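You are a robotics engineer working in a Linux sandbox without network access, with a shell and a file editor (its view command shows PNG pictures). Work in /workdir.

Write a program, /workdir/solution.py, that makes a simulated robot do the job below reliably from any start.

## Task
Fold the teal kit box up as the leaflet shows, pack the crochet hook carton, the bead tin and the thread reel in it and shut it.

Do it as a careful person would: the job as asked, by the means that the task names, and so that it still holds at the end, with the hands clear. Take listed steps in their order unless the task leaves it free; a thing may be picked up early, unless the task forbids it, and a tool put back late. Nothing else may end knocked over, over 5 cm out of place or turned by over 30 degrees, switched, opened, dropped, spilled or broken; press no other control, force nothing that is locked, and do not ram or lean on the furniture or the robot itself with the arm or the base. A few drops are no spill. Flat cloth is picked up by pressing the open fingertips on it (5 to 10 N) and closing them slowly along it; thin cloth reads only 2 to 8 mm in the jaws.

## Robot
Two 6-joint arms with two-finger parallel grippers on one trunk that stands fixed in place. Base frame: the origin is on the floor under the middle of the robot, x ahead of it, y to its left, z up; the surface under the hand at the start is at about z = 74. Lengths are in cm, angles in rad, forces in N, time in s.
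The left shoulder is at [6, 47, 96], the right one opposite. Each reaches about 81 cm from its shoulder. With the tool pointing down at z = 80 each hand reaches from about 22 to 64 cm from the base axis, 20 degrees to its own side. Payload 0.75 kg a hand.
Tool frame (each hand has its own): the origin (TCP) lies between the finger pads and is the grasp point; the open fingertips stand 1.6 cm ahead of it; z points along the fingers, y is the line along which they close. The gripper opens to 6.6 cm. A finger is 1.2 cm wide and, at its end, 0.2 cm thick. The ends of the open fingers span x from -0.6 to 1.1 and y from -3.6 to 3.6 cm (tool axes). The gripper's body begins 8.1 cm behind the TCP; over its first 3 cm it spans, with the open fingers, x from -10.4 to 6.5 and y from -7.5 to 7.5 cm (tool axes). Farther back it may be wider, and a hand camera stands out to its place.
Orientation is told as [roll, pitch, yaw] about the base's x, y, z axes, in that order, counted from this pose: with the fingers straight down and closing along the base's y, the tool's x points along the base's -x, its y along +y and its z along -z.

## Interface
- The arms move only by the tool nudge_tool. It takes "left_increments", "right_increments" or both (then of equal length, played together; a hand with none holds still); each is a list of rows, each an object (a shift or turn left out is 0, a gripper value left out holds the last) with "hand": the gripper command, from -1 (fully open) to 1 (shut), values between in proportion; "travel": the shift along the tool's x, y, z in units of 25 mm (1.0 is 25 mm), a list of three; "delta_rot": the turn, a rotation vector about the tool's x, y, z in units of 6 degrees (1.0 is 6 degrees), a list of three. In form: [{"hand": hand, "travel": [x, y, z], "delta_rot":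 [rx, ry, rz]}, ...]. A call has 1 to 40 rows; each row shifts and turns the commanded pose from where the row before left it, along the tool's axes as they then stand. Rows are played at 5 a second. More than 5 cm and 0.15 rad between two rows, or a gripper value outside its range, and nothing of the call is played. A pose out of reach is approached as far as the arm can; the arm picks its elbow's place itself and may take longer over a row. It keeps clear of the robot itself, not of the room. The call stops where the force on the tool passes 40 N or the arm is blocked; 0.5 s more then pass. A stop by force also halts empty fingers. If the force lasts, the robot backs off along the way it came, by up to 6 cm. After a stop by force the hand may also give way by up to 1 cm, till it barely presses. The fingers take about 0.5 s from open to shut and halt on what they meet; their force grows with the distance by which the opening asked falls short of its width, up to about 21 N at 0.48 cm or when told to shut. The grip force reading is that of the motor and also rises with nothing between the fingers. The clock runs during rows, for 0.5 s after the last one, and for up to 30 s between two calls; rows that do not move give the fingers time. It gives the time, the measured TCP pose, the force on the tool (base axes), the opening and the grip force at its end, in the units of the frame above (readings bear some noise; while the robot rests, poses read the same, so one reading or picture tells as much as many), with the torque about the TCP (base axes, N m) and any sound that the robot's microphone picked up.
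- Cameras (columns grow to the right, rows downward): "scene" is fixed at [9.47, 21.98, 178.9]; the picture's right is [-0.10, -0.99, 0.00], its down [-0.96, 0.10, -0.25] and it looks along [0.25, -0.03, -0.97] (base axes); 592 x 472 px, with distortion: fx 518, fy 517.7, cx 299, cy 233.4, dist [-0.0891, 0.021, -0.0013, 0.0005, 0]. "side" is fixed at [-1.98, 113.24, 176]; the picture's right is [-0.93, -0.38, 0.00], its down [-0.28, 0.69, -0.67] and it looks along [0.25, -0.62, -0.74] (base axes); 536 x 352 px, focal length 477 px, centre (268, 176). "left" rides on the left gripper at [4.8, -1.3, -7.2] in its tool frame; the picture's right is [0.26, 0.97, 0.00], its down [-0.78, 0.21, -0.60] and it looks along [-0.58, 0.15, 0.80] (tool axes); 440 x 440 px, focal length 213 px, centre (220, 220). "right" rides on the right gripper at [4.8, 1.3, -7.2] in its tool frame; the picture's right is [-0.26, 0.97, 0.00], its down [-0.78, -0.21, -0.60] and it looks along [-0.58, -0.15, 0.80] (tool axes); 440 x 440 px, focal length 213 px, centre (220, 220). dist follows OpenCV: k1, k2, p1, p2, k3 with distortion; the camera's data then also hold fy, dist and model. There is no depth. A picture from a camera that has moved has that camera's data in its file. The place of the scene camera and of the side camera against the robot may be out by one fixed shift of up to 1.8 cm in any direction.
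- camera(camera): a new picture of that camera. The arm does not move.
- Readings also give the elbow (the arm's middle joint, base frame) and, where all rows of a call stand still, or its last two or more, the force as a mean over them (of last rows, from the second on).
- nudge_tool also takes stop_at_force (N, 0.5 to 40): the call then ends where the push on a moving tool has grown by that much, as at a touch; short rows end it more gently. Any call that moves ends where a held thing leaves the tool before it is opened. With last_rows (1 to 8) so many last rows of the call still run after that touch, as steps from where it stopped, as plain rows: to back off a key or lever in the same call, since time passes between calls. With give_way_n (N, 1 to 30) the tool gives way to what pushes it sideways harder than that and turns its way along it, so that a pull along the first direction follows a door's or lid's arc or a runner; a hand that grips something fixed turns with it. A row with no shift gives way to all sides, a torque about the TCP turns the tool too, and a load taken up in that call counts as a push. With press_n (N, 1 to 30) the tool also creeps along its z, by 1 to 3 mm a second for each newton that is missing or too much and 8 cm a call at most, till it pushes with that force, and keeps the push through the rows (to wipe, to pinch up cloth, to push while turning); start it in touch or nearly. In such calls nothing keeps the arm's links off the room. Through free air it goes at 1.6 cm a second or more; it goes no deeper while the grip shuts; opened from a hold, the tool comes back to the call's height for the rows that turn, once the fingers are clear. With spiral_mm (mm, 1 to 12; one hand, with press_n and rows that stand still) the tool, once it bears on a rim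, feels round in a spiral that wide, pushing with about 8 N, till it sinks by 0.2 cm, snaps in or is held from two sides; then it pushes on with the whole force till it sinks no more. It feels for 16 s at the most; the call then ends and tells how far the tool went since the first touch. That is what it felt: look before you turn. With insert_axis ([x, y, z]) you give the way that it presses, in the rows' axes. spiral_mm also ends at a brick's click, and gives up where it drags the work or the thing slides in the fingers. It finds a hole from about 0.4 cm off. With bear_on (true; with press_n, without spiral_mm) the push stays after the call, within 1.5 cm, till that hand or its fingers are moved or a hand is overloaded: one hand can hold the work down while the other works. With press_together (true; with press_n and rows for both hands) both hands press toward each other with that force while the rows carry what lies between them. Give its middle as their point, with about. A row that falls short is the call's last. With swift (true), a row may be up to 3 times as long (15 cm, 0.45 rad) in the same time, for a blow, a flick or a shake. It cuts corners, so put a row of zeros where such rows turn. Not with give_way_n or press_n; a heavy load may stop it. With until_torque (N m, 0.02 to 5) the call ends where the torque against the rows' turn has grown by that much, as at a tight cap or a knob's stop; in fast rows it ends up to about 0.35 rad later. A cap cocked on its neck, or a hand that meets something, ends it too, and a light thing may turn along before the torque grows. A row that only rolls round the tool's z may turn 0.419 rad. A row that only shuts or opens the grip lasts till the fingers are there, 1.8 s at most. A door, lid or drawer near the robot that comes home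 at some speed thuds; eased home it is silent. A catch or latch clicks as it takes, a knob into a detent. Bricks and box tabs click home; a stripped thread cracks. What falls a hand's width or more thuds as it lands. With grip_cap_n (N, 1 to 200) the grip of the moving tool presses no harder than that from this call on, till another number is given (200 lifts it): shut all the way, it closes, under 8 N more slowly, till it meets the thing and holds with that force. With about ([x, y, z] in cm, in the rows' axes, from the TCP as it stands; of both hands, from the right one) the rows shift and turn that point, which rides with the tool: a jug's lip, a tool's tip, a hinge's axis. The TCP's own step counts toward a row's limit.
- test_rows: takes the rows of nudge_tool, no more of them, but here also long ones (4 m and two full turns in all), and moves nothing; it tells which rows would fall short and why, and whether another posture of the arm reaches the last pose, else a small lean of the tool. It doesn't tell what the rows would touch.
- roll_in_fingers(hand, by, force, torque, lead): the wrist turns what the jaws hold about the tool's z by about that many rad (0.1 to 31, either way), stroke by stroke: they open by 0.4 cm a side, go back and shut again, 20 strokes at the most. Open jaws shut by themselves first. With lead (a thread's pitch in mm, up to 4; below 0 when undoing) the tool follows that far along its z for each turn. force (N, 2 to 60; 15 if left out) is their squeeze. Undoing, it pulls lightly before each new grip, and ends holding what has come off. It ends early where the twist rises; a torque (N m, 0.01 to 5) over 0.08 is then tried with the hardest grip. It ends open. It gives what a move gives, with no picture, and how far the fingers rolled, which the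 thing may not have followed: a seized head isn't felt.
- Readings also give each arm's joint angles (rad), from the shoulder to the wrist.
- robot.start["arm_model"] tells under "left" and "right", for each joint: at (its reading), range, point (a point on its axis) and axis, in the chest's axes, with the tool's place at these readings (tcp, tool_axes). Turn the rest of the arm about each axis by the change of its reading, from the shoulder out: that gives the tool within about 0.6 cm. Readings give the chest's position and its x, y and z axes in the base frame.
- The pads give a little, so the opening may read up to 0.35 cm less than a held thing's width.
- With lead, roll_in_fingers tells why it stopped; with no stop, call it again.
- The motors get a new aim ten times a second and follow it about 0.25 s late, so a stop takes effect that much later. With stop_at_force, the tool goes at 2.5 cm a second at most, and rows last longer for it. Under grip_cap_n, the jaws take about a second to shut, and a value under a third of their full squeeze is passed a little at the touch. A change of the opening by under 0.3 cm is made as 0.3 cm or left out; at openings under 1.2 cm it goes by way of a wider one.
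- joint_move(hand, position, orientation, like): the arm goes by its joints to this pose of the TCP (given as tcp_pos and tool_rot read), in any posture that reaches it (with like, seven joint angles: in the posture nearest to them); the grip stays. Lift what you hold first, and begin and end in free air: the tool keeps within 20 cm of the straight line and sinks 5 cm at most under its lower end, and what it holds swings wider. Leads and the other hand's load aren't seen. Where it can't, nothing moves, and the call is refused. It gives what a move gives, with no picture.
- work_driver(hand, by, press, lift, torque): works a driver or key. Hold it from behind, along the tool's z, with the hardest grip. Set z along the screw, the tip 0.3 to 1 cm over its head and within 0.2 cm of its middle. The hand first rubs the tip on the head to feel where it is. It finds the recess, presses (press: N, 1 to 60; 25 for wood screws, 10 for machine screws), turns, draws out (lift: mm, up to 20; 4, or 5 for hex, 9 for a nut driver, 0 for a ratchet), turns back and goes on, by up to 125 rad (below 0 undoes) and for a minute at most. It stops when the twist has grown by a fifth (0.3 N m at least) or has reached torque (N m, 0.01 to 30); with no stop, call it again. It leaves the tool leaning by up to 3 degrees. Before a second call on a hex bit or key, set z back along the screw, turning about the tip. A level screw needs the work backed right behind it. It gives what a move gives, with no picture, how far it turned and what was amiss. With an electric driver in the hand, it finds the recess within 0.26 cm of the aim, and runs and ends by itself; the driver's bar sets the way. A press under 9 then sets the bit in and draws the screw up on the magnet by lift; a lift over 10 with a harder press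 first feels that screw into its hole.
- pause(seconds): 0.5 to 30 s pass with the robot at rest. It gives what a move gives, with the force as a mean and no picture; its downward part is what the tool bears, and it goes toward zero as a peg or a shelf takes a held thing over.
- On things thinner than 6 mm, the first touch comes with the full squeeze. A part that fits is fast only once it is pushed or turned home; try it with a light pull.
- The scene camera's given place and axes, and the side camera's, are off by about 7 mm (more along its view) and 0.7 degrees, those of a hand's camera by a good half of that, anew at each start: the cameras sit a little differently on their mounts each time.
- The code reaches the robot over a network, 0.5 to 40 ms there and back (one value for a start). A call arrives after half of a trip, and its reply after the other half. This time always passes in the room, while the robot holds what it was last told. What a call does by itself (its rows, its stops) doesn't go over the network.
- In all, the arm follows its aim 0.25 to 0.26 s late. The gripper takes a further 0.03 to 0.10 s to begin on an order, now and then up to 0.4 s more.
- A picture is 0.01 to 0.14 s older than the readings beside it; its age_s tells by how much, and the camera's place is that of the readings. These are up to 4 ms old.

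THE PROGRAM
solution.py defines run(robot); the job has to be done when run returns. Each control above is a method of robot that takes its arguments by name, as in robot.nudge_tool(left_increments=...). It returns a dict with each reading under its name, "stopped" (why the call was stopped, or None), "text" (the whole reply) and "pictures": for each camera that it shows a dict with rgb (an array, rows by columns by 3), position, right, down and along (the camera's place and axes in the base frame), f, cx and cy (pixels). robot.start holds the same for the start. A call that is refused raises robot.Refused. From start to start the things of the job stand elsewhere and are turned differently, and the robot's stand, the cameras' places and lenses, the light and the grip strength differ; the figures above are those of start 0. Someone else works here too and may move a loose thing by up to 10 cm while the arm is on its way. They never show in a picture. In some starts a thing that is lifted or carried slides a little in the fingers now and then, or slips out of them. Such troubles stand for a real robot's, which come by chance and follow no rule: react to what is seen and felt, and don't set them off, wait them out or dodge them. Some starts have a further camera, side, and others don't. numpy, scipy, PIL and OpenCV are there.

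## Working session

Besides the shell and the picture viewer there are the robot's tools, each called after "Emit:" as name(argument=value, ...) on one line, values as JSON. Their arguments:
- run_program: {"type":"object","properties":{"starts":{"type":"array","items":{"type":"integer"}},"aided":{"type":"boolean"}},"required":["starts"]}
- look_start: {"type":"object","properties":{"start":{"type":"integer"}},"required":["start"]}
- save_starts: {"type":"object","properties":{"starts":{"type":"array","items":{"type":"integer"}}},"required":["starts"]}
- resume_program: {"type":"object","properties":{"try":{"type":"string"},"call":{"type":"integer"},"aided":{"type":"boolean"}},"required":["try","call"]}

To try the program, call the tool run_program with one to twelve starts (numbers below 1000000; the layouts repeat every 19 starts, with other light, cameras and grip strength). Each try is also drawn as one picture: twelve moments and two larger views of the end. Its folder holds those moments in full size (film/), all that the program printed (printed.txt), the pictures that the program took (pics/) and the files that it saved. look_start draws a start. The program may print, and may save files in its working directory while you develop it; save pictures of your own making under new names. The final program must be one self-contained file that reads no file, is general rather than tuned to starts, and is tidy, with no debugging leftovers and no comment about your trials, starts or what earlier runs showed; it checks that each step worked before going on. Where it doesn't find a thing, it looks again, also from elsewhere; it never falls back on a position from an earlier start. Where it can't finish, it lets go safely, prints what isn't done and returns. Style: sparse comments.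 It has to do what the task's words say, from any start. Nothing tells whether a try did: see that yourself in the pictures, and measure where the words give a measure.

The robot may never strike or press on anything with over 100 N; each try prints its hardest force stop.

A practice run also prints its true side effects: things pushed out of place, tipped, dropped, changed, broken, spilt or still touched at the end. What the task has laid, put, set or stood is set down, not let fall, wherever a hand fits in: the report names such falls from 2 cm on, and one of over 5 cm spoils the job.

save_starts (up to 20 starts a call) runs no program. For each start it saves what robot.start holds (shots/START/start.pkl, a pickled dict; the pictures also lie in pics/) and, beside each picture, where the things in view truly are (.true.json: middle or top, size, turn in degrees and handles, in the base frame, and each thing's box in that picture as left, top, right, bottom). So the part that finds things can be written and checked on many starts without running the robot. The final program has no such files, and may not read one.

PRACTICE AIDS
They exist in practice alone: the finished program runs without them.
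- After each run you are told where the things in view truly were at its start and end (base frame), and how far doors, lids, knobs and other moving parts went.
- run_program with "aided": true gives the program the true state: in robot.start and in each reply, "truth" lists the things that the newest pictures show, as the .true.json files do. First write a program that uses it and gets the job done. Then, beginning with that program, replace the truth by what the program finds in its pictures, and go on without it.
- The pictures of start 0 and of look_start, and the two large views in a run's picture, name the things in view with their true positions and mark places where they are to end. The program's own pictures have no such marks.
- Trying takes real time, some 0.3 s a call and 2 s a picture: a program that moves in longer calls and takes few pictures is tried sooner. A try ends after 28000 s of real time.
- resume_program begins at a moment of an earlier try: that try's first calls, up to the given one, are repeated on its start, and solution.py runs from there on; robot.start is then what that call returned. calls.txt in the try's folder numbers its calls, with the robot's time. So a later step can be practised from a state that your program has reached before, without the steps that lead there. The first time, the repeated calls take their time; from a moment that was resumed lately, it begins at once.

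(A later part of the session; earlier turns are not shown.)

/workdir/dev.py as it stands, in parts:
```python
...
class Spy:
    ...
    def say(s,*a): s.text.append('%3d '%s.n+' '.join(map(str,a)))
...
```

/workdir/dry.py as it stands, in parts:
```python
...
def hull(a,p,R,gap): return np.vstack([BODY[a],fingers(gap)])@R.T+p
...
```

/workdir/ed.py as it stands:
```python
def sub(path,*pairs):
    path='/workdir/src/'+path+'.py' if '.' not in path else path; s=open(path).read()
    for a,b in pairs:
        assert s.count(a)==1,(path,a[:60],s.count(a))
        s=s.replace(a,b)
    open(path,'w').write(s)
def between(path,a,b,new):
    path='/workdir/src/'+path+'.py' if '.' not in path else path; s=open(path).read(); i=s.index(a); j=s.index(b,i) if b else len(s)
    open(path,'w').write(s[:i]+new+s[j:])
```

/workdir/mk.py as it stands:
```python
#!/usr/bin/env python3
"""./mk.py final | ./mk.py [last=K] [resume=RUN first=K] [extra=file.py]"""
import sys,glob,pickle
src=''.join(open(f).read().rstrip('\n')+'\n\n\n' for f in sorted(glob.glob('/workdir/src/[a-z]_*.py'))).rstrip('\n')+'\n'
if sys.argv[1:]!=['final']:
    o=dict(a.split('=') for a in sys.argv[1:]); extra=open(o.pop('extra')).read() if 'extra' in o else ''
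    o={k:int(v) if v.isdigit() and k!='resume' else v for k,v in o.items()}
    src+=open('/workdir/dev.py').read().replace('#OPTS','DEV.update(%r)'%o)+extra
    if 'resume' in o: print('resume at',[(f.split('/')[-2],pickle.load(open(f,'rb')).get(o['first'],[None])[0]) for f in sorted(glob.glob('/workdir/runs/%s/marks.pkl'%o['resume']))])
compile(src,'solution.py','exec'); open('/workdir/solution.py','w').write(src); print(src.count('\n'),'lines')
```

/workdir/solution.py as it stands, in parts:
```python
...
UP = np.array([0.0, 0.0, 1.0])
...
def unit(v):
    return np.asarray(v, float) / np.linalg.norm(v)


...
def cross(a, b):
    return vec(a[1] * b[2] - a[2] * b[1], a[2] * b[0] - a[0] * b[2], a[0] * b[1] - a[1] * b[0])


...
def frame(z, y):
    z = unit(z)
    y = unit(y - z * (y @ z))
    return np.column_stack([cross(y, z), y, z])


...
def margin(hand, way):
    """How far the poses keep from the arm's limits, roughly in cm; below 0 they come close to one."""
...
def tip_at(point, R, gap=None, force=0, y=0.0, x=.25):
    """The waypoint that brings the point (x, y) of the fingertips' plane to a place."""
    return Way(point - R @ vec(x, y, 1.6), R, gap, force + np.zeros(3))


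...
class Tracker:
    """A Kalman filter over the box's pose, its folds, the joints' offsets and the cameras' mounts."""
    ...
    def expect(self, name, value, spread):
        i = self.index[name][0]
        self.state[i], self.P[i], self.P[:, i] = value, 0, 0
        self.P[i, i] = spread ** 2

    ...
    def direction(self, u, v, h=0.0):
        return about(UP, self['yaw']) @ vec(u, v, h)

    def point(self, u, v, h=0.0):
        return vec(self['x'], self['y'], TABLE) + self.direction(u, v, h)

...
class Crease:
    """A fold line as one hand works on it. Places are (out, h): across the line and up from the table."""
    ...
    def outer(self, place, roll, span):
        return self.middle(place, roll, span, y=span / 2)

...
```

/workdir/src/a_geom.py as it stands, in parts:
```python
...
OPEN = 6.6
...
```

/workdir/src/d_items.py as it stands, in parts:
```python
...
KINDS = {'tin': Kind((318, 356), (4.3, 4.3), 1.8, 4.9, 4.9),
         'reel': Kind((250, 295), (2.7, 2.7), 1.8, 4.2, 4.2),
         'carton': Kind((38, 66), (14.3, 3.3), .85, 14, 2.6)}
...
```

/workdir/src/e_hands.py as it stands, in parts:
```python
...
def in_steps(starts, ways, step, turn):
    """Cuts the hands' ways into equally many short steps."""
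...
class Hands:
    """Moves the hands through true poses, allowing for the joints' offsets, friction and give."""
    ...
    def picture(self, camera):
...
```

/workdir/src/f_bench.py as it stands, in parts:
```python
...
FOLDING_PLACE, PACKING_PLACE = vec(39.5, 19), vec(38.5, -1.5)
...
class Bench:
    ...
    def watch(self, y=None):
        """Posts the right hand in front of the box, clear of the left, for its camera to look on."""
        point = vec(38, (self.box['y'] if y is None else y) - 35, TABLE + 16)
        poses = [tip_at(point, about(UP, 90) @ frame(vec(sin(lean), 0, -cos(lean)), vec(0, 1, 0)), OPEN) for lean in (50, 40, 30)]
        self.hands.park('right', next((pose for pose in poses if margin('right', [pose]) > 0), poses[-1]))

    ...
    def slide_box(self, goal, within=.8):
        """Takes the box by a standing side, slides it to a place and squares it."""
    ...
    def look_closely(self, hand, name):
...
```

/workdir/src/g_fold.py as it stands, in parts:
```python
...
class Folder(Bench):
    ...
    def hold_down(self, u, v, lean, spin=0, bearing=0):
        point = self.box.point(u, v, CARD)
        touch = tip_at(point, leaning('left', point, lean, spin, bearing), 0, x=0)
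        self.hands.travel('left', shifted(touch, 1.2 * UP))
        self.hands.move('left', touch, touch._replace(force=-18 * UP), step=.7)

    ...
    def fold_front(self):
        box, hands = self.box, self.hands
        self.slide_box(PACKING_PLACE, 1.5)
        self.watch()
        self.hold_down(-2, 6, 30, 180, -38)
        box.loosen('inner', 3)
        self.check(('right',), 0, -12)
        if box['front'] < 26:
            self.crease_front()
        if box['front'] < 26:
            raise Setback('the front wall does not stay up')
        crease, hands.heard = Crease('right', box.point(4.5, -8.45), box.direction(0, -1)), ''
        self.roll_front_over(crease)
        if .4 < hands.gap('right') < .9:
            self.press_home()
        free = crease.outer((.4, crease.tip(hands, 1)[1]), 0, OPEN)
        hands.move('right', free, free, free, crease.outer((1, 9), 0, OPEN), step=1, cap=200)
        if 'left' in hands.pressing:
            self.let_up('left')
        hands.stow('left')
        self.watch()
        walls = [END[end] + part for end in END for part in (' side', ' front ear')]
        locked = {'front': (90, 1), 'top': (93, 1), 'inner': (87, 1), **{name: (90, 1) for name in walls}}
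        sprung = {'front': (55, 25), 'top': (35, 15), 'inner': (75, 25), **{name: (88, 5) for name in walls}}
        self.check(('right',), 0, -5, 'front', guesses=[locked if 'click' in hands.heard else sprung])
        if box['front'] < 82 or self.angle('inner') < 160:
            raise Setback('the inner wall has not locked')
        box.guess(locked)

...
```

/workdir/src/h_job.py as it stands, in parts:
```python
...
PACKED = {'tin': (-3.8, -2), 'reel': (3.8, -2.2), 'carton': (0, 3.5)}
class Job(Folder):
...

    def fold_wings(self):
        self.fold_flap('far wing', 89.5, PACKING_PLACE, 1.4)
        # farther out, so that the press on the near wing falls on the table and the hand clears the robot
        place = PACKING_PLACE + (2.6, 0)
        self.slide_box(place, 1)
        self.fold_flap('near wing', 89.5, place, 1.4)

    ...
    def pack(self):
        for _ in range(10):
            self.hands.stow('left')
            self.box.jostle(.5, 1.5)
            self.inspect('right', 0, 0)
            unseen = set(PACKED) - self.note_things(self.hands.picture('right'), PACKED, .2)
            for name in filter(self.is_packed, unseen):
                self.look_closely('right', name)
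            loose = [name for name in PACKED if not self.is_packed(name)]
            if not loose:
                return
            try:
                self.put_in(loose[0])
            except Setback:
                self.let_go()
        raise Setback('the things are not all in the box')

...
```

```bash
cd /workdir && f() { sed -E 's/ (nfe|nbe|fs|ns|ffe|fbe|t|iw|bw|fl|l)=[0-9-]+//g' | cut -c1-160; }; awk '/== 8 /,/== 9 /' runs/065_start65/trace.txt | awk '/overbend near wing/{n++} n>=1 && n<=5' | grep -E "overbend|near wing" | f | head -32; echo; echo 68;  awk '/== 6 /,/== 7 /' runs/065_start68/trace.txt | grep -v "\. travel" | sed -E 's/ (nbe|fbe|bw|fl|l)=[0-9-]+//g' | cut -c1-200 | head -64
```

```text
482 overbend near wing 1.4
484   . overbend  L11 (-7.71 23.75 0.12) g6.59/0 F[1, -2, 13] fw=90 nw=81 fw=93 box [42.4, -2.5, 74.1] -1.0 t0
485   . overbend  L37 (-4.16 23.97 0.56) g1.28/0 F[-14, 6, 19] fw=90 nw=133 fw=93 box [43.7, -2.8, 74.1] -5.0 t0
486   . overbend  L15 (-7.52 23.54 7.73) g6.59/0 F[0, 0, -8] fw=90 nw=81 fw=93 box [44.1, -3.1, 74.1] -4.0 t0
498 overbend near wing 1.15
500   . overbend  L11 (-7.77 23.75 0.12) g6.59/0 F[2, -1, 18] nw=81 fw=93 box [41.2, -1.5, 74.1] 0.0 t0
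501   . overbend  L37 (-4.29 23.92 0.46) g0.91/0 F[-10, 5, 21] nw=130 fw=93 box [42.5, -1.9, 74.1] -4.0 t0
502   . overbend  L15 (-7.68 23.15 7.66) g6.59/0 F[0, 0, -6] nw=81 fw=93 box [43.1, -2.2, 74.1] -4.0 t0
505 overbend near wing 0.8999999999999999
507   . overbend  L11 (-7.80 23.75 0.09) g6.58/0 F[4, -6, 17] nw=81 fw=93 box [43.1, -2.2, 74.1] -4.0 t0
508   . overbend  L37 (-4.19 24.04 0.40) g0.77/0 F[-17, 7, 21] nw=140 fw=93 box [44.5, -2.6, 74.1] -8.0 t0
509   . overbend  L15 (-7.74 23.55 7.40) g6.54/0 F[0, 0, -8] fw=90 nw=81 fw=93 box [44.9, -3.0, 74.1] -7.0 t0
520 overbend near wing 0.6499999999999999
522   . overbend  L11 (-7.81 23.71 0.11) g6.59/0 F[1, -2, 16] nw=81 fw=93 box [40.8, -1.7, 74.1] -1.0 t0
523   . overbend  L37 (-4.18 24.00 0.31) g0.51/0 F[-13, 8, 22] nw=139 fw=93 box [42.1, -2.0, 74.1] -5.0 t0
524   . overbend  L15 (-7.83 23.16 7.55) g6.56/0 F[0, 0, -8] fw=90 nw=81 fw=93 box [42.5, -2.4, 74.1] -4.0 t0
527 overbend near wing 0.6
529   . overbend  L11 (-7.74 23.62 0.08) g6.51/0 F[-1, -2, 20] nw=81 fw=93 box [42.5, -2.5, 74.1] -4.0 t0
530   . overbend  L37 (-4.01 23.64 0.48) g0.98/20 F[-17, 8, 26] nw=154 fw=92 box [43.7, -2.9, 74.1] -7.0 t0
531   . overbend  L15 (-7.50 23.22 7.08) g6.59/0 F[0, 1, -7] fw=90 nw=90 fw=92 box [43.9, -3.0, 74.1] -6.0 t0

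68
257 == 6 lock the front wall
257 slide_box [38.5, -1.5] 1.5
257 hold_down -2 6 30 180 -38
259   . hold_down  L7 (-2.35 5.87 0.32) g0.00/26 F[11, -16, 16] ns=86 nfe=87 fs=89 ffe=87 box [38.8, -1.5, 74.1] 0.0 t0
261   SEE sr q0.02 0.00 0 c212 (38.6 -1.4 0) d(0.17 -0.28 0.1) iw 27~3[30] nfe 96~2[87] 
261 crease_front
263   . crease_front  R4 (0.23 -17.69 2.26) g2.99/0 F[-7, -4, 6] iw=29 ns=86 nfe=87 fs=89 ffe=87 box [38.7, -1.3, 74.1] 0.0 t0
264   . crease_front  R1 (0.40 -17.13 3.10) g0.42/0 F[1, -1, -8] fw=2 t=2 iw=33 ns=86 nfe=87 fs=89 ffe=87 box [38.7, -1.3, 74.1] 0.0 t0
265   . crease_front  R29 (0.16 -13.63 7.96) g0.14/13 F[11, 11, -5] fw=38 t=3 iw=34 ns=86 nfe=87 fs=88 ffe=88 box [38.6, -1.3, 74.1] -1.0 t0
266   . crease_front  R5 (0.30 -14.81 12.41) g4.03/0 F[-1, 0, -8] fw=34 t=1 iw=30 ns=86 nfe=87 fs=88 ffe=88 box [38.6, -1.3, 74.1] -1.0 t0
269   SEE sr q0.04 0.00 0 c213 (38.4 -1.2 -0) d(0.16 -0.17 0.6) fw 35~3[34] iw 31~6[30] 
269 roll_front_over
271   . roll_front_over  R33 (4.72 -7.29 2.85) g1.94/1 F[-12, -10, 5] fw=90 t=14 iw=140 ns=90 nfe=90 fs=90 ffe=90 box [38.6, -1.2, 74.1] -1.0 t0
272   . roll_front_over  R4 (4.77 -7.78 2.66) g0.54/11 F[8, 8, 2] fw=90 t=53 iw=126 ns=90 nfe=90 fs=90 ffe=90 box [38.6, -1.2, 74.1] -1.0 t0 >> stopped in row 4 (right hand): the held thing left the t
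273   . roll_front_over  L5 (-2.29 5.77 0.33) g0.00/26 F[6, -8, 24] R5 (4.76 -7.81 2.66) g0.54/12 F[13, 15, 7] fw=90 t=54 iw=125 ns=90 nfe=90 fs=90 ffe=90 box [38.6, -1.2, 74.1] -1.0 t0
274   . roll_front_over  R3 (4.72 -7.83 2.67) g0.54/11 F[11, 14, 8] fw=90 t=55 iw=125 ns=90 nfe=90 fs=90 ffe=90 box [38.6, -1.2, 74.1] -1.0 t0
274 press_home
275   . press_home  L40 (-8.01 -3.73 8.68) g0.00/26 F[-4, 16, 2] fw=90 t=55 iw=124 ns=90 nfe=90 fs=90 ffe=90 box [38.5, -1.3, 74.3] -1.0 t2
276   . press_home  L6 (-6.05 -8.18 8.06) g0.00/26 F[-4, 18, 1] fw=90 t=55 iw=124 ns=90 nfe=90 fs=90 ffe=90 box [38.5, -1.4, 74.3] -1.0 t2
277   . press_home  L4 (-6.21 -8.61 5.84) g0.00/26 F[1, -5, 5] fw=90 t=55 iw=124 ns=90 nfe=90 fs=90 ffe=90 box [38.5, -1.4, 74.3] -1.0 t2
278   . press_home  L4 (-6.25 -8.43 5.76) g0.00/26 F[4, -2, 13] fw=90 t=56 iw=124 ns=90 nfe=90 fs=90 ffe=90 box [38.6, -1.4, 74.1] -1.0 t0 >> left hand out of reach, approached as far as the arm can: 
279   . press_home  L8 (-6.27 -8.42 5.74) g0.00/26 F[3, -4, 11] R8 (4.63 -8.13 2.62) g0.58/7 F[0, 0, 6] fw=90 t=58 iw=121 ns=90 nfe=90 fs=90 ffe=90 box [38.6, -1.5, 74.1] -2.0 t0 >> left hand out of r
280   . press_home  L5 (-6.28 -8.41 5.74) g0.00/26 F[4, -5, 11] fw=90 t=60 iw=120 ns=90 nfe=90 fs=90 ffe=90 box [38.6, -1.5, 74.1] -2.0 t0 >> left hand out of reach, approached as far as the arm can: 
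281   . press_home  L9 (-6.29 -8.40 5.73) g0.00/26 F[4, -5, 10] R9 (4.60 -8.14 2.60) g0.58/8 F[0, 0, 5] fw=90 t=61 iw=119 ns=90 nfe=90 fs=90 ffe=90 box [38.6, -1.5, 74.1] -2.0 t0 >> left hand out of r
282   . press_home  L6 (-6.30 -8.39 5.72) g0.00/26 F[3, -4, 11] fw=90 t=62 iw=118 ns=90 nfe=90 fs=90 ffe=90 box [38.6, -1.5, 74.1] -2.0 t0 >> left hand out of reach, approached as far as the arm can: 
283   . press_home  L10 (-6.31 -8.40 5.69) g0.00/26 F[3, -4, 11] R10 (4.59 -8.16 2.57) g0.61/5 F[-1, 0, 4] fw=90 t=66 iw=114 ns=90 nfe=90 fs=90 ffe=90 box [38.6, -1.5, 74.1] -2.0 t0 >> left hand out o
284   . press_home  L2 (-6.31 -8.39 5.68) g0.00/26 F[4, -10, 12] fw=90 t=68 iw=112 ns=90 nfe=90 fs=90 ffe=90 box [38.6, -1.5, 74.1] -2.0 t0 >> left hand out of reach, approached as far as the arm can:
285   . press_home  L6 (-6.31 -8.37 5.66) g0.00/25 F[5, -9, 12] R6 (4.55 -8.20 2.53) g0.58/12 F[6, 9, 8] fw=90 t=69 iw=111 ns=90 nfe=90 fs=90 ffe=90 box [38.6, -1.5, 74.1] -2.0 t0 >> left hand out of 
286   . press_home  L5 (-6.32 -8.37 5.66) g0.00/26 F[5, -10, 12] fw=90 t=70 iw=110 ns=90 nfe=90 fs=90 ffe=90 box [38.6, -1.5, 74.1] -2.0 t0 >> left hand out of reach, approached as far as the arm can:
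287   . press_home  L9 (-6.33 -8.37 5.65) g0.00/26 F[4, -9, 11] R9 (4.54 -8.25 2.52) g0.59/8 F[-4, -3, 4] fw=90 t=71 iw=109 ns=90 nfe=90 fs=90 ffe=90 box [38.6, -1.5, 74.1] -2.0 t0 >> left hand out of
288   . press_home  L6 (-6.34 -8.37 5.64) g0.00/26 F[5, -8, 13] fw=90 t=72 iw=108 ns=90 nfe=90 fs=90 ffe=90 box [38.6, -1.5, 74.1] -3.0 t0 >> left hand out of reach, approached as far as the arm can: 
289   . press_home  L10 (-6.35 -8.34 5.61) g0.00/26 F[4, -6, 10] R10 (4.53 -8.25 2.50) g0.63/4 F[1, 1, 4] fw=90 t=76 iw=104 ns=90 nfe=90 fs=90 ffe=90 box [38.6, -1.5, 74.1] -3.0 t0 >> left hand out of
290   . press_home  L7 (-10.91 -0.96 8.04) g0.00/26 F[2, -14, -4] fw=90 t=75 iw=106 ns=89 nfe=90 fs=89 ffe=90 box [38.6, -1.5, 74.1] -3.0 t0
291   .   R12 (4.42 -6.71 8.17) g6.56/0 F[-3, -2, -7] fw=52 t=39 iw=73 ns=88 nfe=87 fs=89 ffe=87 box [38.5, 0.4, 74.1] -1.0 t0
292   MISS left [-1.06  0.08 -0.75] 2.5
295   SEE sr q0.01 0.00 3 c213 (38.4 0.4 -1) d(0.24 -0.19 0.4) fw 53~4[52] t 35~9[39] iw 77~10[73] ns 86~3[88] nfe 88~5[87] fs 89~2[89] ffe 88~5[87] 
296   .   L3 (-11.37 44.20 21.70) g6.60/0 F[10, 0, 2] fw=52 t=39 iw=73 nfe=87 ffe=87 box [38.5, 0.4, 74.1] -1.0 t0
297   .   R3 (-0.32 -36.85 15.45) g6.56/0 F[1, 1, 3] fw=52 t=39 iw=73 nfe=87 ffe=87 box [38.5, 0.4, 74.1] -1.0 t0
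297 slide_box [38.5, -1.5] 1.5
298   MISS left [-0.06  0.48 -0.44] 1.4
299   . slide_box  L2 (-8.74 3.81 3.45) g4.00/0 F[2, -4, 3] fw=52 t=39 iw=73 ns=88 nfe=87 fs=89 ffe=87 box [38.5, 0.4, 74.1] -1.0 t0
300   . slide_box  L1 (-8.75 3.83 3.32) g0.09/33 F[-1, -1, 6] fw=52 t=39 iw=73 ns=89 nfe=88 fs=89 ffe=87 box [38.4, 0.3, 74.1] -2.0 t0
301   . slide_box  L7 (-8.28 1.76 3.43) g0.09/33 F[-6, 14, 2] fw=52 t=39 iw=73 ns=90 nfe=88 fs=89 ffe=87 box [38.8, -1.7, 74.2] -1.0 t0
302   . slide_box  L6 (-8.48 1.85 9.52) g6.60/0 F[0, 2, -8] fw=51 t=39 iw=73 ns=88 nfe=87 fs=88 ffe=87 box [38.8, -1.7, 74.1] -1.0 t0
305   SEE slr q0.01 0.00 1 c218 (38.7 -1.6 0) d(0.24 -0.13 1.0) fw 52~2[51] t 34~6[39] iw 80~5[73] ns 88~1[88] nfe 88~5[87] fs 89~1[88] ffe 88~4[87] 
305 hold_down -2 6 30 180 -38
307   . hold_down  L7 (-1.80 5.82 0.34) g0.00/25 F[8, -10, 18] fw=51 iw=73 ns=88 nfe=87 fs=88 ffe=87 box [38.7, -1.6, 74.1] -1.0 t0
309   SEE sr q0.02 0.00 0 c209 (38.6 -1.5 -0) d(0.27 -0.09 0.5) fw 52~2[51] t 34~4[39] iw 80~4[73] nfe 88~5[87] ffe 88~4[87] 
309 roll_front_over
310   MISS right [ 0.4  -0.49 -0.21] 0.6
311   . roll_front_over  R23 (4.45 -7.43 2.28) g1.94/0 F[-11, -13, 3] fw=89 t=57 iw=106 ns=89 nfe=90 fs=90 ffe=90 box [38.6, -1.4, 74.1] -1.0 t0
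312   . roll_front_over  R4 (4.43 -7.80 2.18) g0.58/7 F[16, 19, -6] fw=90 t=62 iw=118 ns=89 nfe=90 fs=89 ffe=90 box [38.6, -1.4, 74.1] -1.0 t0
313   . roll_front_over  R3 (4.40 -7.80 2.18) g0.56/12 F[13, 18, 0] fw=90 t=62 iw=118 ns=89 nfe=90 fs=89 ffe=90 box [38.6, -1.4, 74.1] -1.0 t0
313 press_home
314   . press_home  L40 (-7.97 -3.94 8.85) g0.00/26 F[-3, 16, 1] fw=90 t=62 iw=118 ns=89 nfe=90 fs=89 ffe=90 box [38.8, -1.8, 74.2] -1.0 t0
315   . press_home  L6 (-5.88 -8.42 8.21) g0.00/26 F[-4, 18, 2] fw=90 t=62 iw=118 ns=89 nfe=90 fs=89 ffe=90 box [38.8, -1.8, 74.2] -1.0 t0
316   . press_home  L4 (-5.79 -8.68 5.96) g0.00/26 F[-1, 2, 4] fw=90 t=62 iw=118 ns=89 nfe=90 fs=89 ffe=90 box [38.8, -1.8, 74.2] -1.0 t0
317   . press_home  L4 (-6.06 -8.45 5.71) g0.00/26 F[8, -14, 16] fw=90 t=66 iw=114 ns=89 nfe=90 fs=89 ffe=90 box [38.7, -1.7, 74.2] -1.0 t1
318   . press_home  R5 (4.41 -8.13 2.35) g0.61/7 F[8, 11, 0] fw=90 t=80 iw=101 ns=89 nfe=90 fs=89 ffe=90 box [38.7, -1.7, 74.2] -1.0 t1
319   . press_home  L2 (-6.13 -8.35 5.61) g0.00/26 F[6, -10, 17] fw=90 t=82 iw=98 ns=89 nfe=90 fs=89 ffe=90 box [38.7, -1.7, 74.2] -1.0 t1 >> left hand out of reach, approached as far as the arm can: 
320   . press_home  L9 (-6.16 -8.34 5.60) g0.00/26 F[6, -11, 16] R9 (4.38 -8.12 2.35) g0.61/7 F[7, 10, 0] fw=90 t=84 iw=96 ns=89 nfe=90 fs=89 ffe=90 box [38.7, -1.7, 74.2] -1.0 t1 >> left hand out of 
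321   . press_home  L6 (-6.17 -8.32 5.58) g0.00/25 F[5, -10, 17] fw=90 t=87 iw=94 ns=89 nfe=90 fs=89 ffe=90 box [38.6, -1.7, 74.2] -2.0 t1 >> left hand out of reach, approached as far as the arm can: 
322   . press_home  L10 (-6.19 -8.32 5.56) g0.00/25 F[5, -7, 17] R10 (4.35 -8.10 2.38) g0.63/4 F[-2, 1, 1] fw=90 t=87 iw=93 ns=89 nfe=90 fs=89 ffe=90 box [38.6, -1.7, 74.2] -2.0 t1 >> left hand out of
323   . press_home  L7 (-6.20 -8.31 5.57) g0.00/26 F[5, -8, 16] fw=90 t=87 iw=93 ns=89 nfe=90 fs=89 ffe=90 box [38.6, -1.7, 74.2] -2.0 t1 >> left hand out of reach, approached as far as the arm can: r
```

```bash
cd /workdir && python3 - <<'EOF'
import pickle,glob,re,collections
log=pickle.load(open('runs/065_start68/log.pkl','rb'))
for e in log:
    if e['n'] in (278,280,319): print(e['n'],[l for l in e['text'].split('\n') if 'reach' in l][0][:400],e['left_joint angles'] if 'left_joint angles' in e else [k for k in e if 'joint' in k],e['left_tcp_pos'])
c=collections.Counter()
for f in sorted(glob.glob('runs/06[045]*/log.pkl')):
    seen=set()
    for e in pickle.load(open(f,'rb')):
        for l in e.get('text','').split('\n'):
            if 'out of reach' in l:
                k=(e['tag'],l[:5],re.sub(r'[-0-9.]+','#',l)[-70:]); c[k]+=1; seen.add((e['tag']))
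    if seen: print(f.split('/')[1],seen)
for k,v in c.most_common(12): print(v,k)
EOF
grep -n "def margin" -A16 src/a_geom.py; grep -n "def wind_up" -A12 src/a_geom.py
```

```text
278 left hand out of reach, approached as far as the arm can: row 3 (row 3: the arm would meet the robot's body; short by 1.0 cm and 0.035 rad) [1.332, 0.894, 0.0, 1.121, -0.726, 0.805, -0.279] [29.95, -11.06, 81.63]
280 left hand out of reach, approached as far as the arm can: row 1 (row 1: the arm would meet the robot's body; short by 1.9 cm and 0.035 rad) [1.332, 0.894, 0.0, 1.121, -0.721, 0.805, -0.279] [29.92, -11.04, 81.61]
319 left hand out of reach, approached as far as the arm can: row 1 (row 1: the arm would meet the robot's body; short by 0.8 cm and 0.017 rad) [1.318, 0.908, 0.0, 1.082, -0.665, 0.824, -0.302] [30.39, -11.15, 81.5]
060_start38 {'press_home'}
060_start49 {'press_home'}
060_start51 {'lever_up'}
064_start44 {'press_home'}
064_start57 {'press_home'}
065_start63 {'press_home'}
065_start68 {'press_home'}
065_start69 {'press_home'}
79 ('press_home', 'left ', " (row #: the arm would meet the robot's body; short by # cm and # rad)")
21 ('lever_up', 'left ', " (row #: the arm would meet the robot's body; short by # cm and # rad)")
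114:def margin(hand, way):
115-    """How far the poses keep from the arm's limits, roughly in cm; below 0 they come close to one."""
116-    worst = 9.0
117-    for p, R, *_ in way:
118-        q = inverse(hand, p, R)
119-        if q is None:
120-            return -9.0
121-        reach = np.linalg.norm(p - TOOL * R[:, 2] - SHOULDER[hand])
122-        worst = min(worst, 57.3 - reach, 10 * (q[4] - .3), 10 * (2.05 - q[4]), 10 * (2.85 - abs(q[5])),
123-                    20 * (1.14 - q[1]))
124-    return worst
125-
126-
127-def friction_band(q):
128-    """Least and most by which weight and friction leave each joint off its command."""
129-    lift = np.pi / 2 - q[1] - ELBOW_CRANK
130-    slope = lift - q[2]
138:def wind_up(hand, q, force):
139-    """By how much to command each joint too far so that the tool pushes with this force."""
140-    if not force.any():
141-        return np.zeros(6)
142-    p = forward(hand, q)[0]
143-    return vec(*[(forward(hand, q + d)[0] - p) @ force * 100 for d in np.eye(6) * 1e-4]) / STIFFNESS
144-
145-
146-# A waypoint: TCP pose, jaw opening (None keeps it) and the force to push with.
147-Way = namedtuple('Way', 'p R gap force', defaults=(None, np.zeros(3)))
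148-
149-
150-def tip_at(point, R, gap=None, force=0, y=0.0, x=.25):
```

```bash
cd /workdir && python3 - <<'EOF'
import pickle,glob,re,runpy,numpy as np
g=runpy.run_path('solution.py')['run'].__globals__
out=[]
for f in sorted(glob.glob('runs/0[56][0456]*/log.pkl')):
    L=[e for e in pickle.load(open(f,'rb')) if e['tag']=='press_home']
    if len(L)<5 or int(f[5:8])<56: continue
    e=L[3]; R=g['tool_axes'](e['left_tool_rot']); p=np.array(e['left_tcp_pos']); w=p-20*R[:,2]
    n=sum('out of reach' in x['text'] for x in L)
    out.append((round(w[0],1),f[5:16],p.round(1),w.round(1),np.round(e['left_elbow'],0),n,len(L)))
for o in sorted(out,key=lambda o:o[0]): print(*o)
EOF
```

```text
18.4 060_start38 [ 29.2 -11.1  81.5] [18.4 -5.6 97.4] [ 12.  21. 110.] 22 29
18.8 065_start68 [ 30.  -11.1  81.6] [18.8 -5.7 97.3] [ 12.  21. 110.] 19 28
19.5 060_start49 [ 30.3 -10.4  81.5] [19.5 -5.1 97.5] [ 13.  21. 111.] 6 9
19.5 064_start57 [ 30.  -11.   81.6] [19.5 -5.4 97.7] [ 13.  21. 110.] 15 18
20.1 056_start23 [ 31.  -10.   81.9] [20.1 -5.4 98. ] [ 13.  21. 110.] 4 10
20.2 064_start42 [31.3 -9.8 81.9] [20.2 -5.4 97.9] [ 13.  21. 110.] 0 7
20.3 065_start69 [31.1 -9.8 81.4] [20.3 -5.6 97.6] [ 13.  21. 110.] 4 10
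20.4 065_start61 [31.3 -9.8 81.9] [20.4 -5.2 98. ] [ 13.  21. 111.] 0 7
20.4 065_start63 [30.6 -9.1 81.1] [20.4 -4.9 97.7] [ 13.  21. 111.] 9 14
20.5 064_start44 [31.  -9.3 81. ] [20.5 -5.1 97.5] [ 13.  21. 110.] 4 9
20.7 064_start60 [31.2 -9.1 81.3] [20.7 -4.5 97.7] [ 13.  21. 111.] 0 7
20.8 060_start50 [31.6 -8.9 81.4] [20.8 -4.5 97.7] [ 13.  21. 111.] 0 7
20.9 056_start22 [31.3 -9.6 81.3] [20.9 -5.3 97.9] [ 13.  21. 110.] 0 7
20.9 056_start25 [31.2 -8.7 81.1] [20.9 -4.8 97.7] [ 13.  21. 111.] 0 7
20.9 056_start26 [30.7 -8.5 81. ] [20.9 -3.8 97.8] [ 13.  22. 112.] 1 7
20.9 065_start65 [31.  -9.3 81.2] [20.9 -5.  97.9] [ 13.  21. 111.] 0 7
21.0 056_start34 [31.1 -8.4 81.3] [21.  -3.9 97.9] [ 13.  22. 112.] 0 7
21.1 056_start37 [31.8 -9.3 81.6] [21.1 -5.1 98. ] [ 14.  21. 110.] 0 6
21.2 060_start46 [31.3 -9.5 81.2] [21.2 -5.1 97.9] [ 14.  21. 110.] 0 7
21.2 064_start67 [31.5 -8.7 81.2] [21.2 -4.5 97.8] [ 14.  21. 111.] 0 6
21.3 060_start41 [31.9 -9.3 81.4] [21.3 -5.1 97.8] [ 14.  21. 110.] 0 7
21.3 060_start51 [31.1 -7.9 81. ] [21.3 -4.6 98.2] [ 14.  21. 111.] 0 7
21.4 060_start45 [31.1 -8.9 81. ] [21.4 -4.1 97.9] [ 14.  22. 111.] 0 7
21.4 060_start48 [31.6 -9.  81.2] [21.4 -5.  98. ] [ 14.  21. 111.] 0 7
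21.4 064_start56 [31.9 -9.2 81.6] [21.4 -4.9 98.1] [ 14.  21. 111.] 0 7
21.5 065_start64 [31.3 -9.8 81. ] [21.5 -5.3 97.9] [ 14.  21. 110.] 0 7
21.6 064_start53 [31.6 -9.3 81.3] [21.6 -4.7 98. ] [ 14.  21. 111.] 0 7
21.6 064_start59 [ 31.5 -10.   81.2] [21.6 -4.5 97.7] [ 14.  21. 111.] 0 7
21.8 056_start21 [31.9 -9.6 81.1] [21.8 -4.4 97.6] [ 14.  21. 111.] 0 7
21.8 060_start47 [31.6 -9.2 81.2] [21.8 -4.8 98.1] [ 14.  21. 111.] 0 7
21.8 065_start72 [31.9 -8.8 81.3] [21.8 -4.3 97.9] [ 14.  22. 111.] 0 7
21.9 060_start39 [32.2 -9.3 81.1] [21.9 -5.  97.8] [ 14.  21. 110.] 0 7
21.9 060_start40 [ 31.9 -10.1  81.2] [21.9 -4.5 97.6] [ 14.  21. 111.] 0 7
22.1 056_start36 [32.2 -8.3 81. ] [22.1 -4.4 97.9] [ 14.  21. 111.] 0 7
22.2 064_start58 [32.3 -9.6 81.2] [22.2 -5.2 97.9] [ 14.  21. 110.] 0 7
22.3 064_start55 [32.3 -8.2 81. ] [22.3 -4.3 97.9] [ 14.  22. 111.] 0 7
22.4 065_start70 [32.2 -8.  81. ] [22.4 -4.7 98.1] [ 14.  21. 110.] 0 13
22.5 056_start28 [32.4 -8.9 81.2] [22.5 -4.6 98. ] [ 14.  21. 110.] 0 7
22.5 056_start32 [32.4 -7.3 81. ] [22.5 -4.1 98.1] [ 14.  22. 111.] 0 7
22.5 064_start54 [32.3 -8.4 81.3] [22.5 -4.2 98.2] [ 14.  22. 111.] 0 7
22.5 065_start66 [32.4 -9.  81.2] [22.5 -4.5 98. ] [ 14.  21. 111.] 0 7
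22.6 060_start43 [32.8 -8.  80.9] [22.6 -4.8 97.8] [ 14.  21. 110.] 0 7
22.8 056_start24 [33.1 -8.2 80.9] [22.8 -4.9 97.8] [ 14.  21. 110.] 0 7
22.9 065_start62 [33.1 -8.  80.9] [22.9 -4.7 97.8] [ 14.  21. 110.] 0 7
23.0 065_start73 [32.9 -8.8 81.2] [23.  -4.6 98.1] [ 14.  21. 110.] 0 10
23.3 056_start35 [33.2 -9.2 81.3] [23.3 -5.1 98.2] [ 15.  21. 110.] 0 7
23.8 065_start71 [33.3 -8.3 81.1] [23.8 -4.6 98.3] [ 15.  21. 110.] 0 7
```

```bash
cd /workdir && sed -n 1,40p dry.py | cut -c1-220; cat > t_cl.py <<'EOF'
import runpy,numpy as np
from scipy.spatial import cKDTree
from dry import hull
g=runpy.run_path('solution.py')['run'].__globals__; globals().update(g)
box=Tracker()
for n,v in zip(('x','y','yaw'),(38.5,-1.5,0)): box.expect(n,v,.1)
crease=Crease('right',box.point(4.5,-8.45),box.direction(0,-1)); r=crease.outer((.1,2),0,.6)
HR=hull('right',r.p,r.R,.6); print('right x axis',r.R[:,0].round(2))
for u in (-6.1,-6.6):
  for a,b in ((.66,-.27),(.58,-.27),(.52,-.27),(.45,-.27),(.58,-.4),(.5,-.4),(.42,-.4),(.5,-.55),(.4,-.55),(.3,-.55),(.3,-.7)):
    fingers=unit(box.direction(a,b,-1))
    top=tip_at(box.point(u,-8.3,5.85),frame(fingers,cross(fingers,cross(UP,fingers))),0)
    w=top.p-20*top.R[:,2]
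    print(u,a,b,'lean %.0f'%np.degrees(np.arccos(-fingers[2])),'wrist',w.round(1),'clear %.1f'%cKDTree(hull('left',top.p,top.R,0)).query(HR)[0].min(),'margin %.1f'%margin('left',[top]))
EOF
python3 t_cl.py | head -30
```

```text
import sys,pickle,json,glob,runpy,numpy as np
from scipy.spatial import cKDTree
from xlib import *
def boxpts(x0,x1,y0,y1,z0,z1,h=.8):
    g=[np.linspace(a,b,max(2,int(abs(b-a)/h)+2)) for a,b in ((x0,x1),(y0,y1),(z0,z1))]
    P=np.stack(np.meshgrid(*g),-1).reshape(-1,3)
    on=sum(np.isclose(P[:,i],g[i][0])|np.isclose(P[:,i],g[i][-1]) for i in range(3)); return P[on>0]
BODY={a:np.vstack([boxpts(-2.8,2.3,-7.7,7.7,-9.3,-7),boxpts(-3,2,-3,3,-13,-9.3),boxpts(-10.5,-5,-2.3,2.3,-13.3,-9.6),boxpts(-5,-3,-2,2,-13,-11.5),boxpts(4.4,6.6,s*1.3-1,s*1.3+1,-8.3,-6.4),boxpts(2,4.4,s*1.3-.4,s*1.3+.4,-
FING=np.vstack([boxpts(.25-w,.25+w,i,o,z,z,.6) for z in np.linspace(1.6,-7,14) for w,i,o in [(np.interp(-z,[-1.6,3.8,5,7],[.55,2.7,2.1,2.1]),np.interp(-z,[-1.6,5],[0,.6]),np.interp(-z,[-1.6,4.5],[.2,2.8]))]])
def fingers(gap): f=FING+A(0,gap/2,0); return np.vstack([f,f*A(1,-1,1)])
def hull(a,p,R,gap): return np.vstack([BODY[a],fingers(gap)])@R.T+p
class Mock:
    class Refused(Exception): pass
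    def __init__(s,start):
        s.start=start; s.p={a:(np.array(start[a+'_tcp_pos']),R_of(start[a+'_tool_rot'])) for a in SH}; s.g={a:6.6 for a in SH}; s.n=0; s.t=0
    def reply(s):
        r=dict(stopped=None,text='time_s',truth=s.start['truth'],pictures={k:v for k,v in s.start['pictures'].items()},time_s=s.t)
        for a in SH: r.update({a+'_tcp_pos':list(s.p[a][0]),a+'_tool_rot':list(rpy_of(s.p[a][1])),a+'_finger_gap':s.g[a],a+'_gripper_force':0,a+'_contact_force':[0,0,0],a+'_moment':[0,0,0]})
        return r
    def nudge_tool(s,left_increments=None,right_increments=None,**kw):
        s.n+=1; rows={'left':left_increments,'right':right_increments}; n=max(len(v or []) for v in rows.values()); dm=99; zm=99; qs={a:[] for a in SH}
        for k in range(n):
            for a,v in rows.items():
                if not v: continue
                r=v[k]; p,R=s.p[a]; s.p[a]=(p+R@A(*r.get('travel',[0,0,0]))*2.5,R@rv2R(A(*r.get('delta_rot',[0,0,0]))*np.radians(6)))
                if 'hand' in r: s.g[a]=(1-r['hand'])*3.3 if 'grip_cap_n' not in kw or kw['grip_cap_n']>30 or r['hand']<1 else s.g[a]
                j=ik(a,*s.p[a]); qs[a].append(j if j is not None else np.full(7,np.nan))
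            H={a:hull(a,*s.p[a],s.g[a]) for a in SH}
            dm=min(dm,cKDTree(H['left']).query(H['right'],distance_upper_bound=12)[0].min())
            zm=min(zm,min((BODY[a]@s.p[a][1].T+s.p[a][0])[:,2].min() for a in SH)-74)
        s.t+=n*.2+.5
        txt=' '.join('%s d%.0f q6 %.1f..%.1f q7 %.1f..%.1f'%(a[0],Q[:,6].max(),Q[:,4].min(),Q[:,4].max(),Q[:,5].min(),Q[:,5].max()) for a in SH if qs[a] for Q in [np.array(qs[a])])
        if VERB or dm<2 or zm<1.5: print('   [%d] clear %.1f low %.1f'%(s.n,dm,zm),txt)
        return s.reply()
    def camera(s,camera): s.n+=1; return s.reply()
    def pause(s,seconds): s.n+=1; return s.reply()
VERB='-v' in sys.argv
if __name__=='__main__':
    k=int(sys.argv[1]); st=pickle.load(open(f'shots/{k}/start.pkl','rb')); T={}
    for f in glob.glob(f'shots/{k}/pics/*.true.json'):
right x axis [-1.  0.  0.]
-6.1 0.66 -0.27 lean 35 wrist [20.7 -5.3 97.4] clear 4.1 margin 3.0
-6.1 0.58 -0.27 lean 33 wrist [21.7 -5.1 98. ] clear 3.9 margin 2.8
-6.1 0.52 -0.27 lean 30 wrist [22.6 -5.  98.5] clear 3.5 margin 2.7
-6.1 0.45 -0.27 lean 28 wrist [23.7 -4.9 99. ] clear 3.1 margin 2.4
-6.1 0.58 -0.4 lean 35 wrist [22.  -2.9 97.5] clear 3.6 margin 3.6
-6.1 0.5 -0.4 lean 33 wrist [23.1 -2.7 98. ] clear 3.2 margin 3.5
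-6.1 0.42 -0.4 lean 30 wrist [24.4 -2.5 98.5] clear 2.8 margin 3.6
-6.1 0.5 -0.55 lean 37 wrist [23.5 -0.4 97.2] clear 3.1 margin 1.6
-6.1 0.4 -0.55 lean 34 wrist [25.1 -0.1 97.7] clear 2.7 margin 1.6
-6.1 0.3 -0.55 lean 32 wrist [26.7  0.1 98.2] clear 2.3 margin 1.9
-6.1 0.3 -0.7 lean 37 wrist [27.   2.1 97. ] clear 2.3 margin 0.2
-6.6 0.66 -0.27 lean 35 wrist [20.2 -5.3 97.4] clear 4.6 margin 3.1
-6.6 0.58 -0.27 lean 33 wrist [21.2 -5.1 98. ] clear 4.4 margin 3.0
-6.6 0.52 -0.27 lean 30 wrist [22.1 -5.  98.5] clear 4.0 margin 2.8
-6.6 0.45 -0.27 lean 28 wrist [23.2 -4.9 99. ] clear 3.6 margin 2.6
-6.6 0.58 -0.4 lean 35 wrist [21.5 -2.9 97.5] clear 4.1 margin 3.6
-6.6 0.5 -0.4 lean 33 wrist [22.6 -2.7 98. ] clear 3.7 margin 3.5
-6.6 0.42 -0.4 lean 30 wrist [23.9 -2.5 98.5] clear 3.3 margin 3.5
-6.6 0.5 -0.55 lean 37 wrist [23.  -0.4 97.2] clear 3.6 margin 1.6
-6.6 0.4 -0.55 lean 34 wrist [24.6 -0.1 97.7] clear 3.2 margin 1.6
-6.6 0.3 -0.55 lean 32 wrist [26.2  0.1 98.2] clear 2.8 margin 1.8
-6.6 0.3 -0.7 lean 37 wrist [26.5  2.1 97. ] clear 2.8 margin 0.2
```

```bash
cd /workdir && grep -h "SETBACK" runs/05[2-6]*/trace.txt runs/06[045]*/trace.txt | sed -E 's/^ *[0-9]+ //' | sort | uniq -c | sort -rn | head -20; grep -H "\. carry.*>>" runs/05[2-6]*/trace.txt runs/06[045]*/trace.txt | sed -E 's/ (nw|nfe|nbe|fs|ns|ffe|fbe|t|iw|fw|bw|fl|l)=[0-9-]+//g' | cut -c1-230 | head; for f in $(grep -l "did not stay in the grip" runs/05[2-6]*/trace.txt runs/06[045]*/trace.txt); do echo $f; grep -B4 "did not stay in the grip" $f | sed -E 's/ (nw|nfe|nbe|fs|ns|ffe|fbe|t|iw|fw|bw|fl|l)=[0-9-]+//g' | cut -c1-75 | head -5 | sed -n '1,3p;5p'; done
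```

```text
      5 SETBACK carry the carton did not stay in the grip
      3 SETBACK travel a place is beyond the right arm
      3 SETBACK carry the tin did not stay in the grip
      2 SETBACK carry the reel did not stay in the grip
      2 SETBACK carry the reel cannot be seen from close by
      1 SETBACK press_lid the box does not look as it should
      1 SETBACK lever_up a place is beyond the left arm
runs/053_start12/trace.txt
 40   . carry  R3 (15.84 -33.08 0.68) g4.61/0 F[2, 2, 5]  box [40.7, 21.8, 
 41   . carry  R1 (15.77 -33.24 0.41) g0.00/19 F[0, 0, 3]  box [40.7, 21.8,
 42   . carry  R1 (15.78 -33.27 0.40) g3.60/0 F[0, -1, 2]  box [40.7, 21.8,
 43 SETBACK carry the carton did not stay in the grip
runs/056_start23/trace.txt
 51   . carry  R3 (-1.05 -26.31 0.85) g6.60/0 F[3, 4, 5]  box [43.5, 23.8, 
 52   . carry  R1 (-1.10 -26.72 0.38) g0.00/0 F[-6, -10, 2]  box [43.5, 23.
 53   . carry  R1 (-1.07 -26.71 0.37) g5.87/0 F[-5, -9, 3]  box [43.5, 23.8
 54 SETBACK carry the tin did not stay in the grip
runs/056_start24/trace.txt
 41   . carry  R3 (-12.28 -28.82 0.70) g6.60/0 F[2, 2, 6]  box [46.8, 6.6, 
 42   . carry  R1 (-12.45 -28.97 0.46) g0.00/17 F[-5, -4, 3]  box [46.8, 6.
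 43   . carry  R1 (-12.37 -28.99 0.44) g5.91/0 F[-1, -2, 3]  box [46.8, 6.6
 44 SETBACK carry the tin did not stay in the grip
runs/056_start32/trace.txt
 41   . carry  R3 (14.48 -31.80 0.59) g4.60/0 F[3, 2, 3]  box [36.1, 18.3, 
 42   . carry  R1 (14.33 -31.94 0.31) g0.00/14 F[-6, -5, 3]  box [36.1, 18.
 43   . carry  R1 (14.33 -31.93 0.30) g3.59/0 F[-5, -4, 3]  box [36.1, 18.3
 44 SETBACK carry the carton did not stay in the grip
runs/056_start34/trace.txt
 42   . carry  R3 (-11.18 -33.10 0.64) g4.58/0 F[2, 2, 3]  box [43.2, 16.1,
 43   . carry  R1 (-11.31 -33.09 0.37) g0.00/3 F[0, 0, 4]  box [43.2, 16.1,
 44   . carry  R1 (-11.33 -33.07 0.36) g3.60/0 F[-3, 0, 2]  box [43.2, 16.1
 45 SETBACK carry the carton did not stay in the grip
runs/056_start36/trace.txt
630   . carry  R3 (18.41 -21.73 0.60) g6.18/0 F[-10, -6, 5] box [39.1, -2.4
631   . carry  R1 (18.60 -21.56 0.64) g0.00/19 F[-8, -4, 2] box [39.1, -2.4
632   . carry  R1 (18.62 -21.57 0.65) g5.18/0 F[0, 0, 1] box [39.1, -2.4, 7
633 SETBACK carry the reel did not stay in the grip
runs/060_start45/trace.txt
 58   . carry  R3 (4.29 -25.46 0.35) g6.17/0 F[-12, -11, 4] 
 59   . carry  R1 (4.49 -25.44 0.33) g0.00/6 F[-8, -7, 3] 
 60   . carry  R1 (4.52 -25.46 0.33) g5.17/0 F[-10, -9, 3] 
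 61 SETBACK carry the reel did not stay in the grip
runs/064_start54/trace.txt
 41   . carry  R3 (5.50 -35.58 1.36) g4.55/0 F[-2, 0, 13]  box [47.1, 24.0,
 42   . carry  R1 (5.48 -35.21 1.35) g1.81/9 F[-3, -1, 12]  box [47.1, 24.0
 43   . carry  R1 (5.63 -35.34 1.32) g3.58/0 F[2, 1, 15]  box [47.1, 24.0, 
 44 SETBACK carry the carton did not stay in the grip
runs/065_start62/trace.txt
486   . carry  R3 (-4.32 -24.24 0.49) g6.61/0 F[2, 1, 5] box [38.8, -0.4, 7
487   . carry  R1 (-4.52 -24.17 0.31) g0.00/15 F[-1, 0, 2] box [38.8, -0.4,
488   . carry  R1 (-4.56 -24.12 0.30) g5.89/0 F[-3, -2, 3] box [38.8, -0.4,
489 SETBACK carry the tin did not stay in the grip
runs/065_start66/trace.txt
 41   . carry  R3 (-17.99 -30.09 1.48) g4.67/3 F[1, 1, 17]  box [43.1, 23.8
 42   . carry  R1 (-17.71 -30.58 1.49) g0.00/4 F[-6, -10, 15]  box [43.1, 2
 43   . carry  R1 (-17.66 -30.49 1.59) g3.59/0 F[1, 2, 1]  box [43.1, 23.8,
 44 SETBACK carry the carton did not stay in the grip
```

```bash
cd /workdir && cat > t_ed.py <<'EOF'
from ed import sub
sub('src/g_fold.py',
('''        self.slide_box(PACKING_PLACE, 1.5)
        self.watch()
        self.hold_down(-2, 6, 30, 180, -38)''','''        # farther out, so that the left wrist clears the robot's trunk
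        self.slide_box(PACKING_PLACE + (2, 0), 1)
        self.watch()
        self.hold_down(-2, 6, 30, 180, -38)'''))
sub('src/h_job.py',
('''    def fold_wings(self):
''','''    def fold_wings(self):
        self.slide_box(PACKING_PLACE, 1)
'''),
('''            for name in filter(self.is_packed, unseen):
                self.look_closely('right', name)
''','''            if all(map(self.is_packed, PACKED)):
                for name in unseen:
                    self.look_closely('right', name)
'''))
EOF
PYTHONPATH=. python3 t_ed.py; cat > x_drop.py <<'EOF'
_mv=Hands.move
def mv(self,hand,*way,**o):
    if SPY.tag=='carry' and o.get('tries')==1:
        if not hasattr(SPY,'plan'):
            rs=np.random.RandomState(int(abs(SPY.start['left_tcp_pos'][0]*100+SPY.start['right_tcp_pos'][1]*1000)))
            SPY.plan={(False,rs.randint(2)):rs.uniform(.1,.9),(True,rs.randint(3)):rs.uniform(.3,1)}; SPY.count={True:0,False:0}
        packing=SPY.job.box['front']>60; k=SPY.count[packing]; SPY.count[packing]+=1
        if (packing,k) in SPY.plan:
            path=in_steps(self.aim,{hand:way},1,7)[hand]; share=SPY.plan[packing,k]
            _mv(self,hand,*path[:max(1,int(len(path)*share))],turn=7)
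            here=self.aim[hand]; _mv(self,hand,here._replace(gap=OPEN),here,here); _mv(self,hand,here._replace(gap=0),here)
            self.picture('scene'); self.picture(hand)
            SPY.say('DROP',k,'%.2f'%share,[(n,SPY.T[n]['centre'],SPY.T[n].get('tilt')) for n in KINDS if n in SPY.T]); SPY.trouble.append('%d DROP'%SPY.n)
            return False
    return _mv(self,hand,*way,**o)
Hands.move=mv
EOF
./mk.py && (timeout 550 python3 mock.py 0 2 5 2>&1 | cut -c1-330 | head -30); ./mk.py extra=x_drop.py;  rm -f log.pkl marks.pkl trace.txt looks.pkl
```

```text
1919 lines
== start 0
rc(38 -12)>(51 -19)s0.0t0 rt(30 -0)>(34 -26)s0.1t0 lr(53 10)>(34 -1)s0.0t10 rr(34 -1)>(58 -24)s0.0t10 0@0 1@34 2@73 3@151 4@162 5@165 6@196 7@241 8@257 9@356 10@398 11@415 12@459 calls 469 6s


== start 2
rc(49 -27)>(51 -22)s0.1t0 rt(43 -17)>(36 -26)s0.1t0 rr(60 -14)>(58 -24)s-0.1t20 0@0 1@36 2@64 3@140 4@151 5@154 6@185 7@230 8@246 9@345 10@387 11@404 12@448 calls 458 6s


== start 5
rc(41 -34)>(50 -22)s0.1t0 rt(34 -22)>(34 -26)s0.1t0 0@0 1@37 2@56 3@132 4@143 5@146 6@177 7@222 8@238 9@337 10@379 11@396 12@440 calls 450 5s


1935 lines
```

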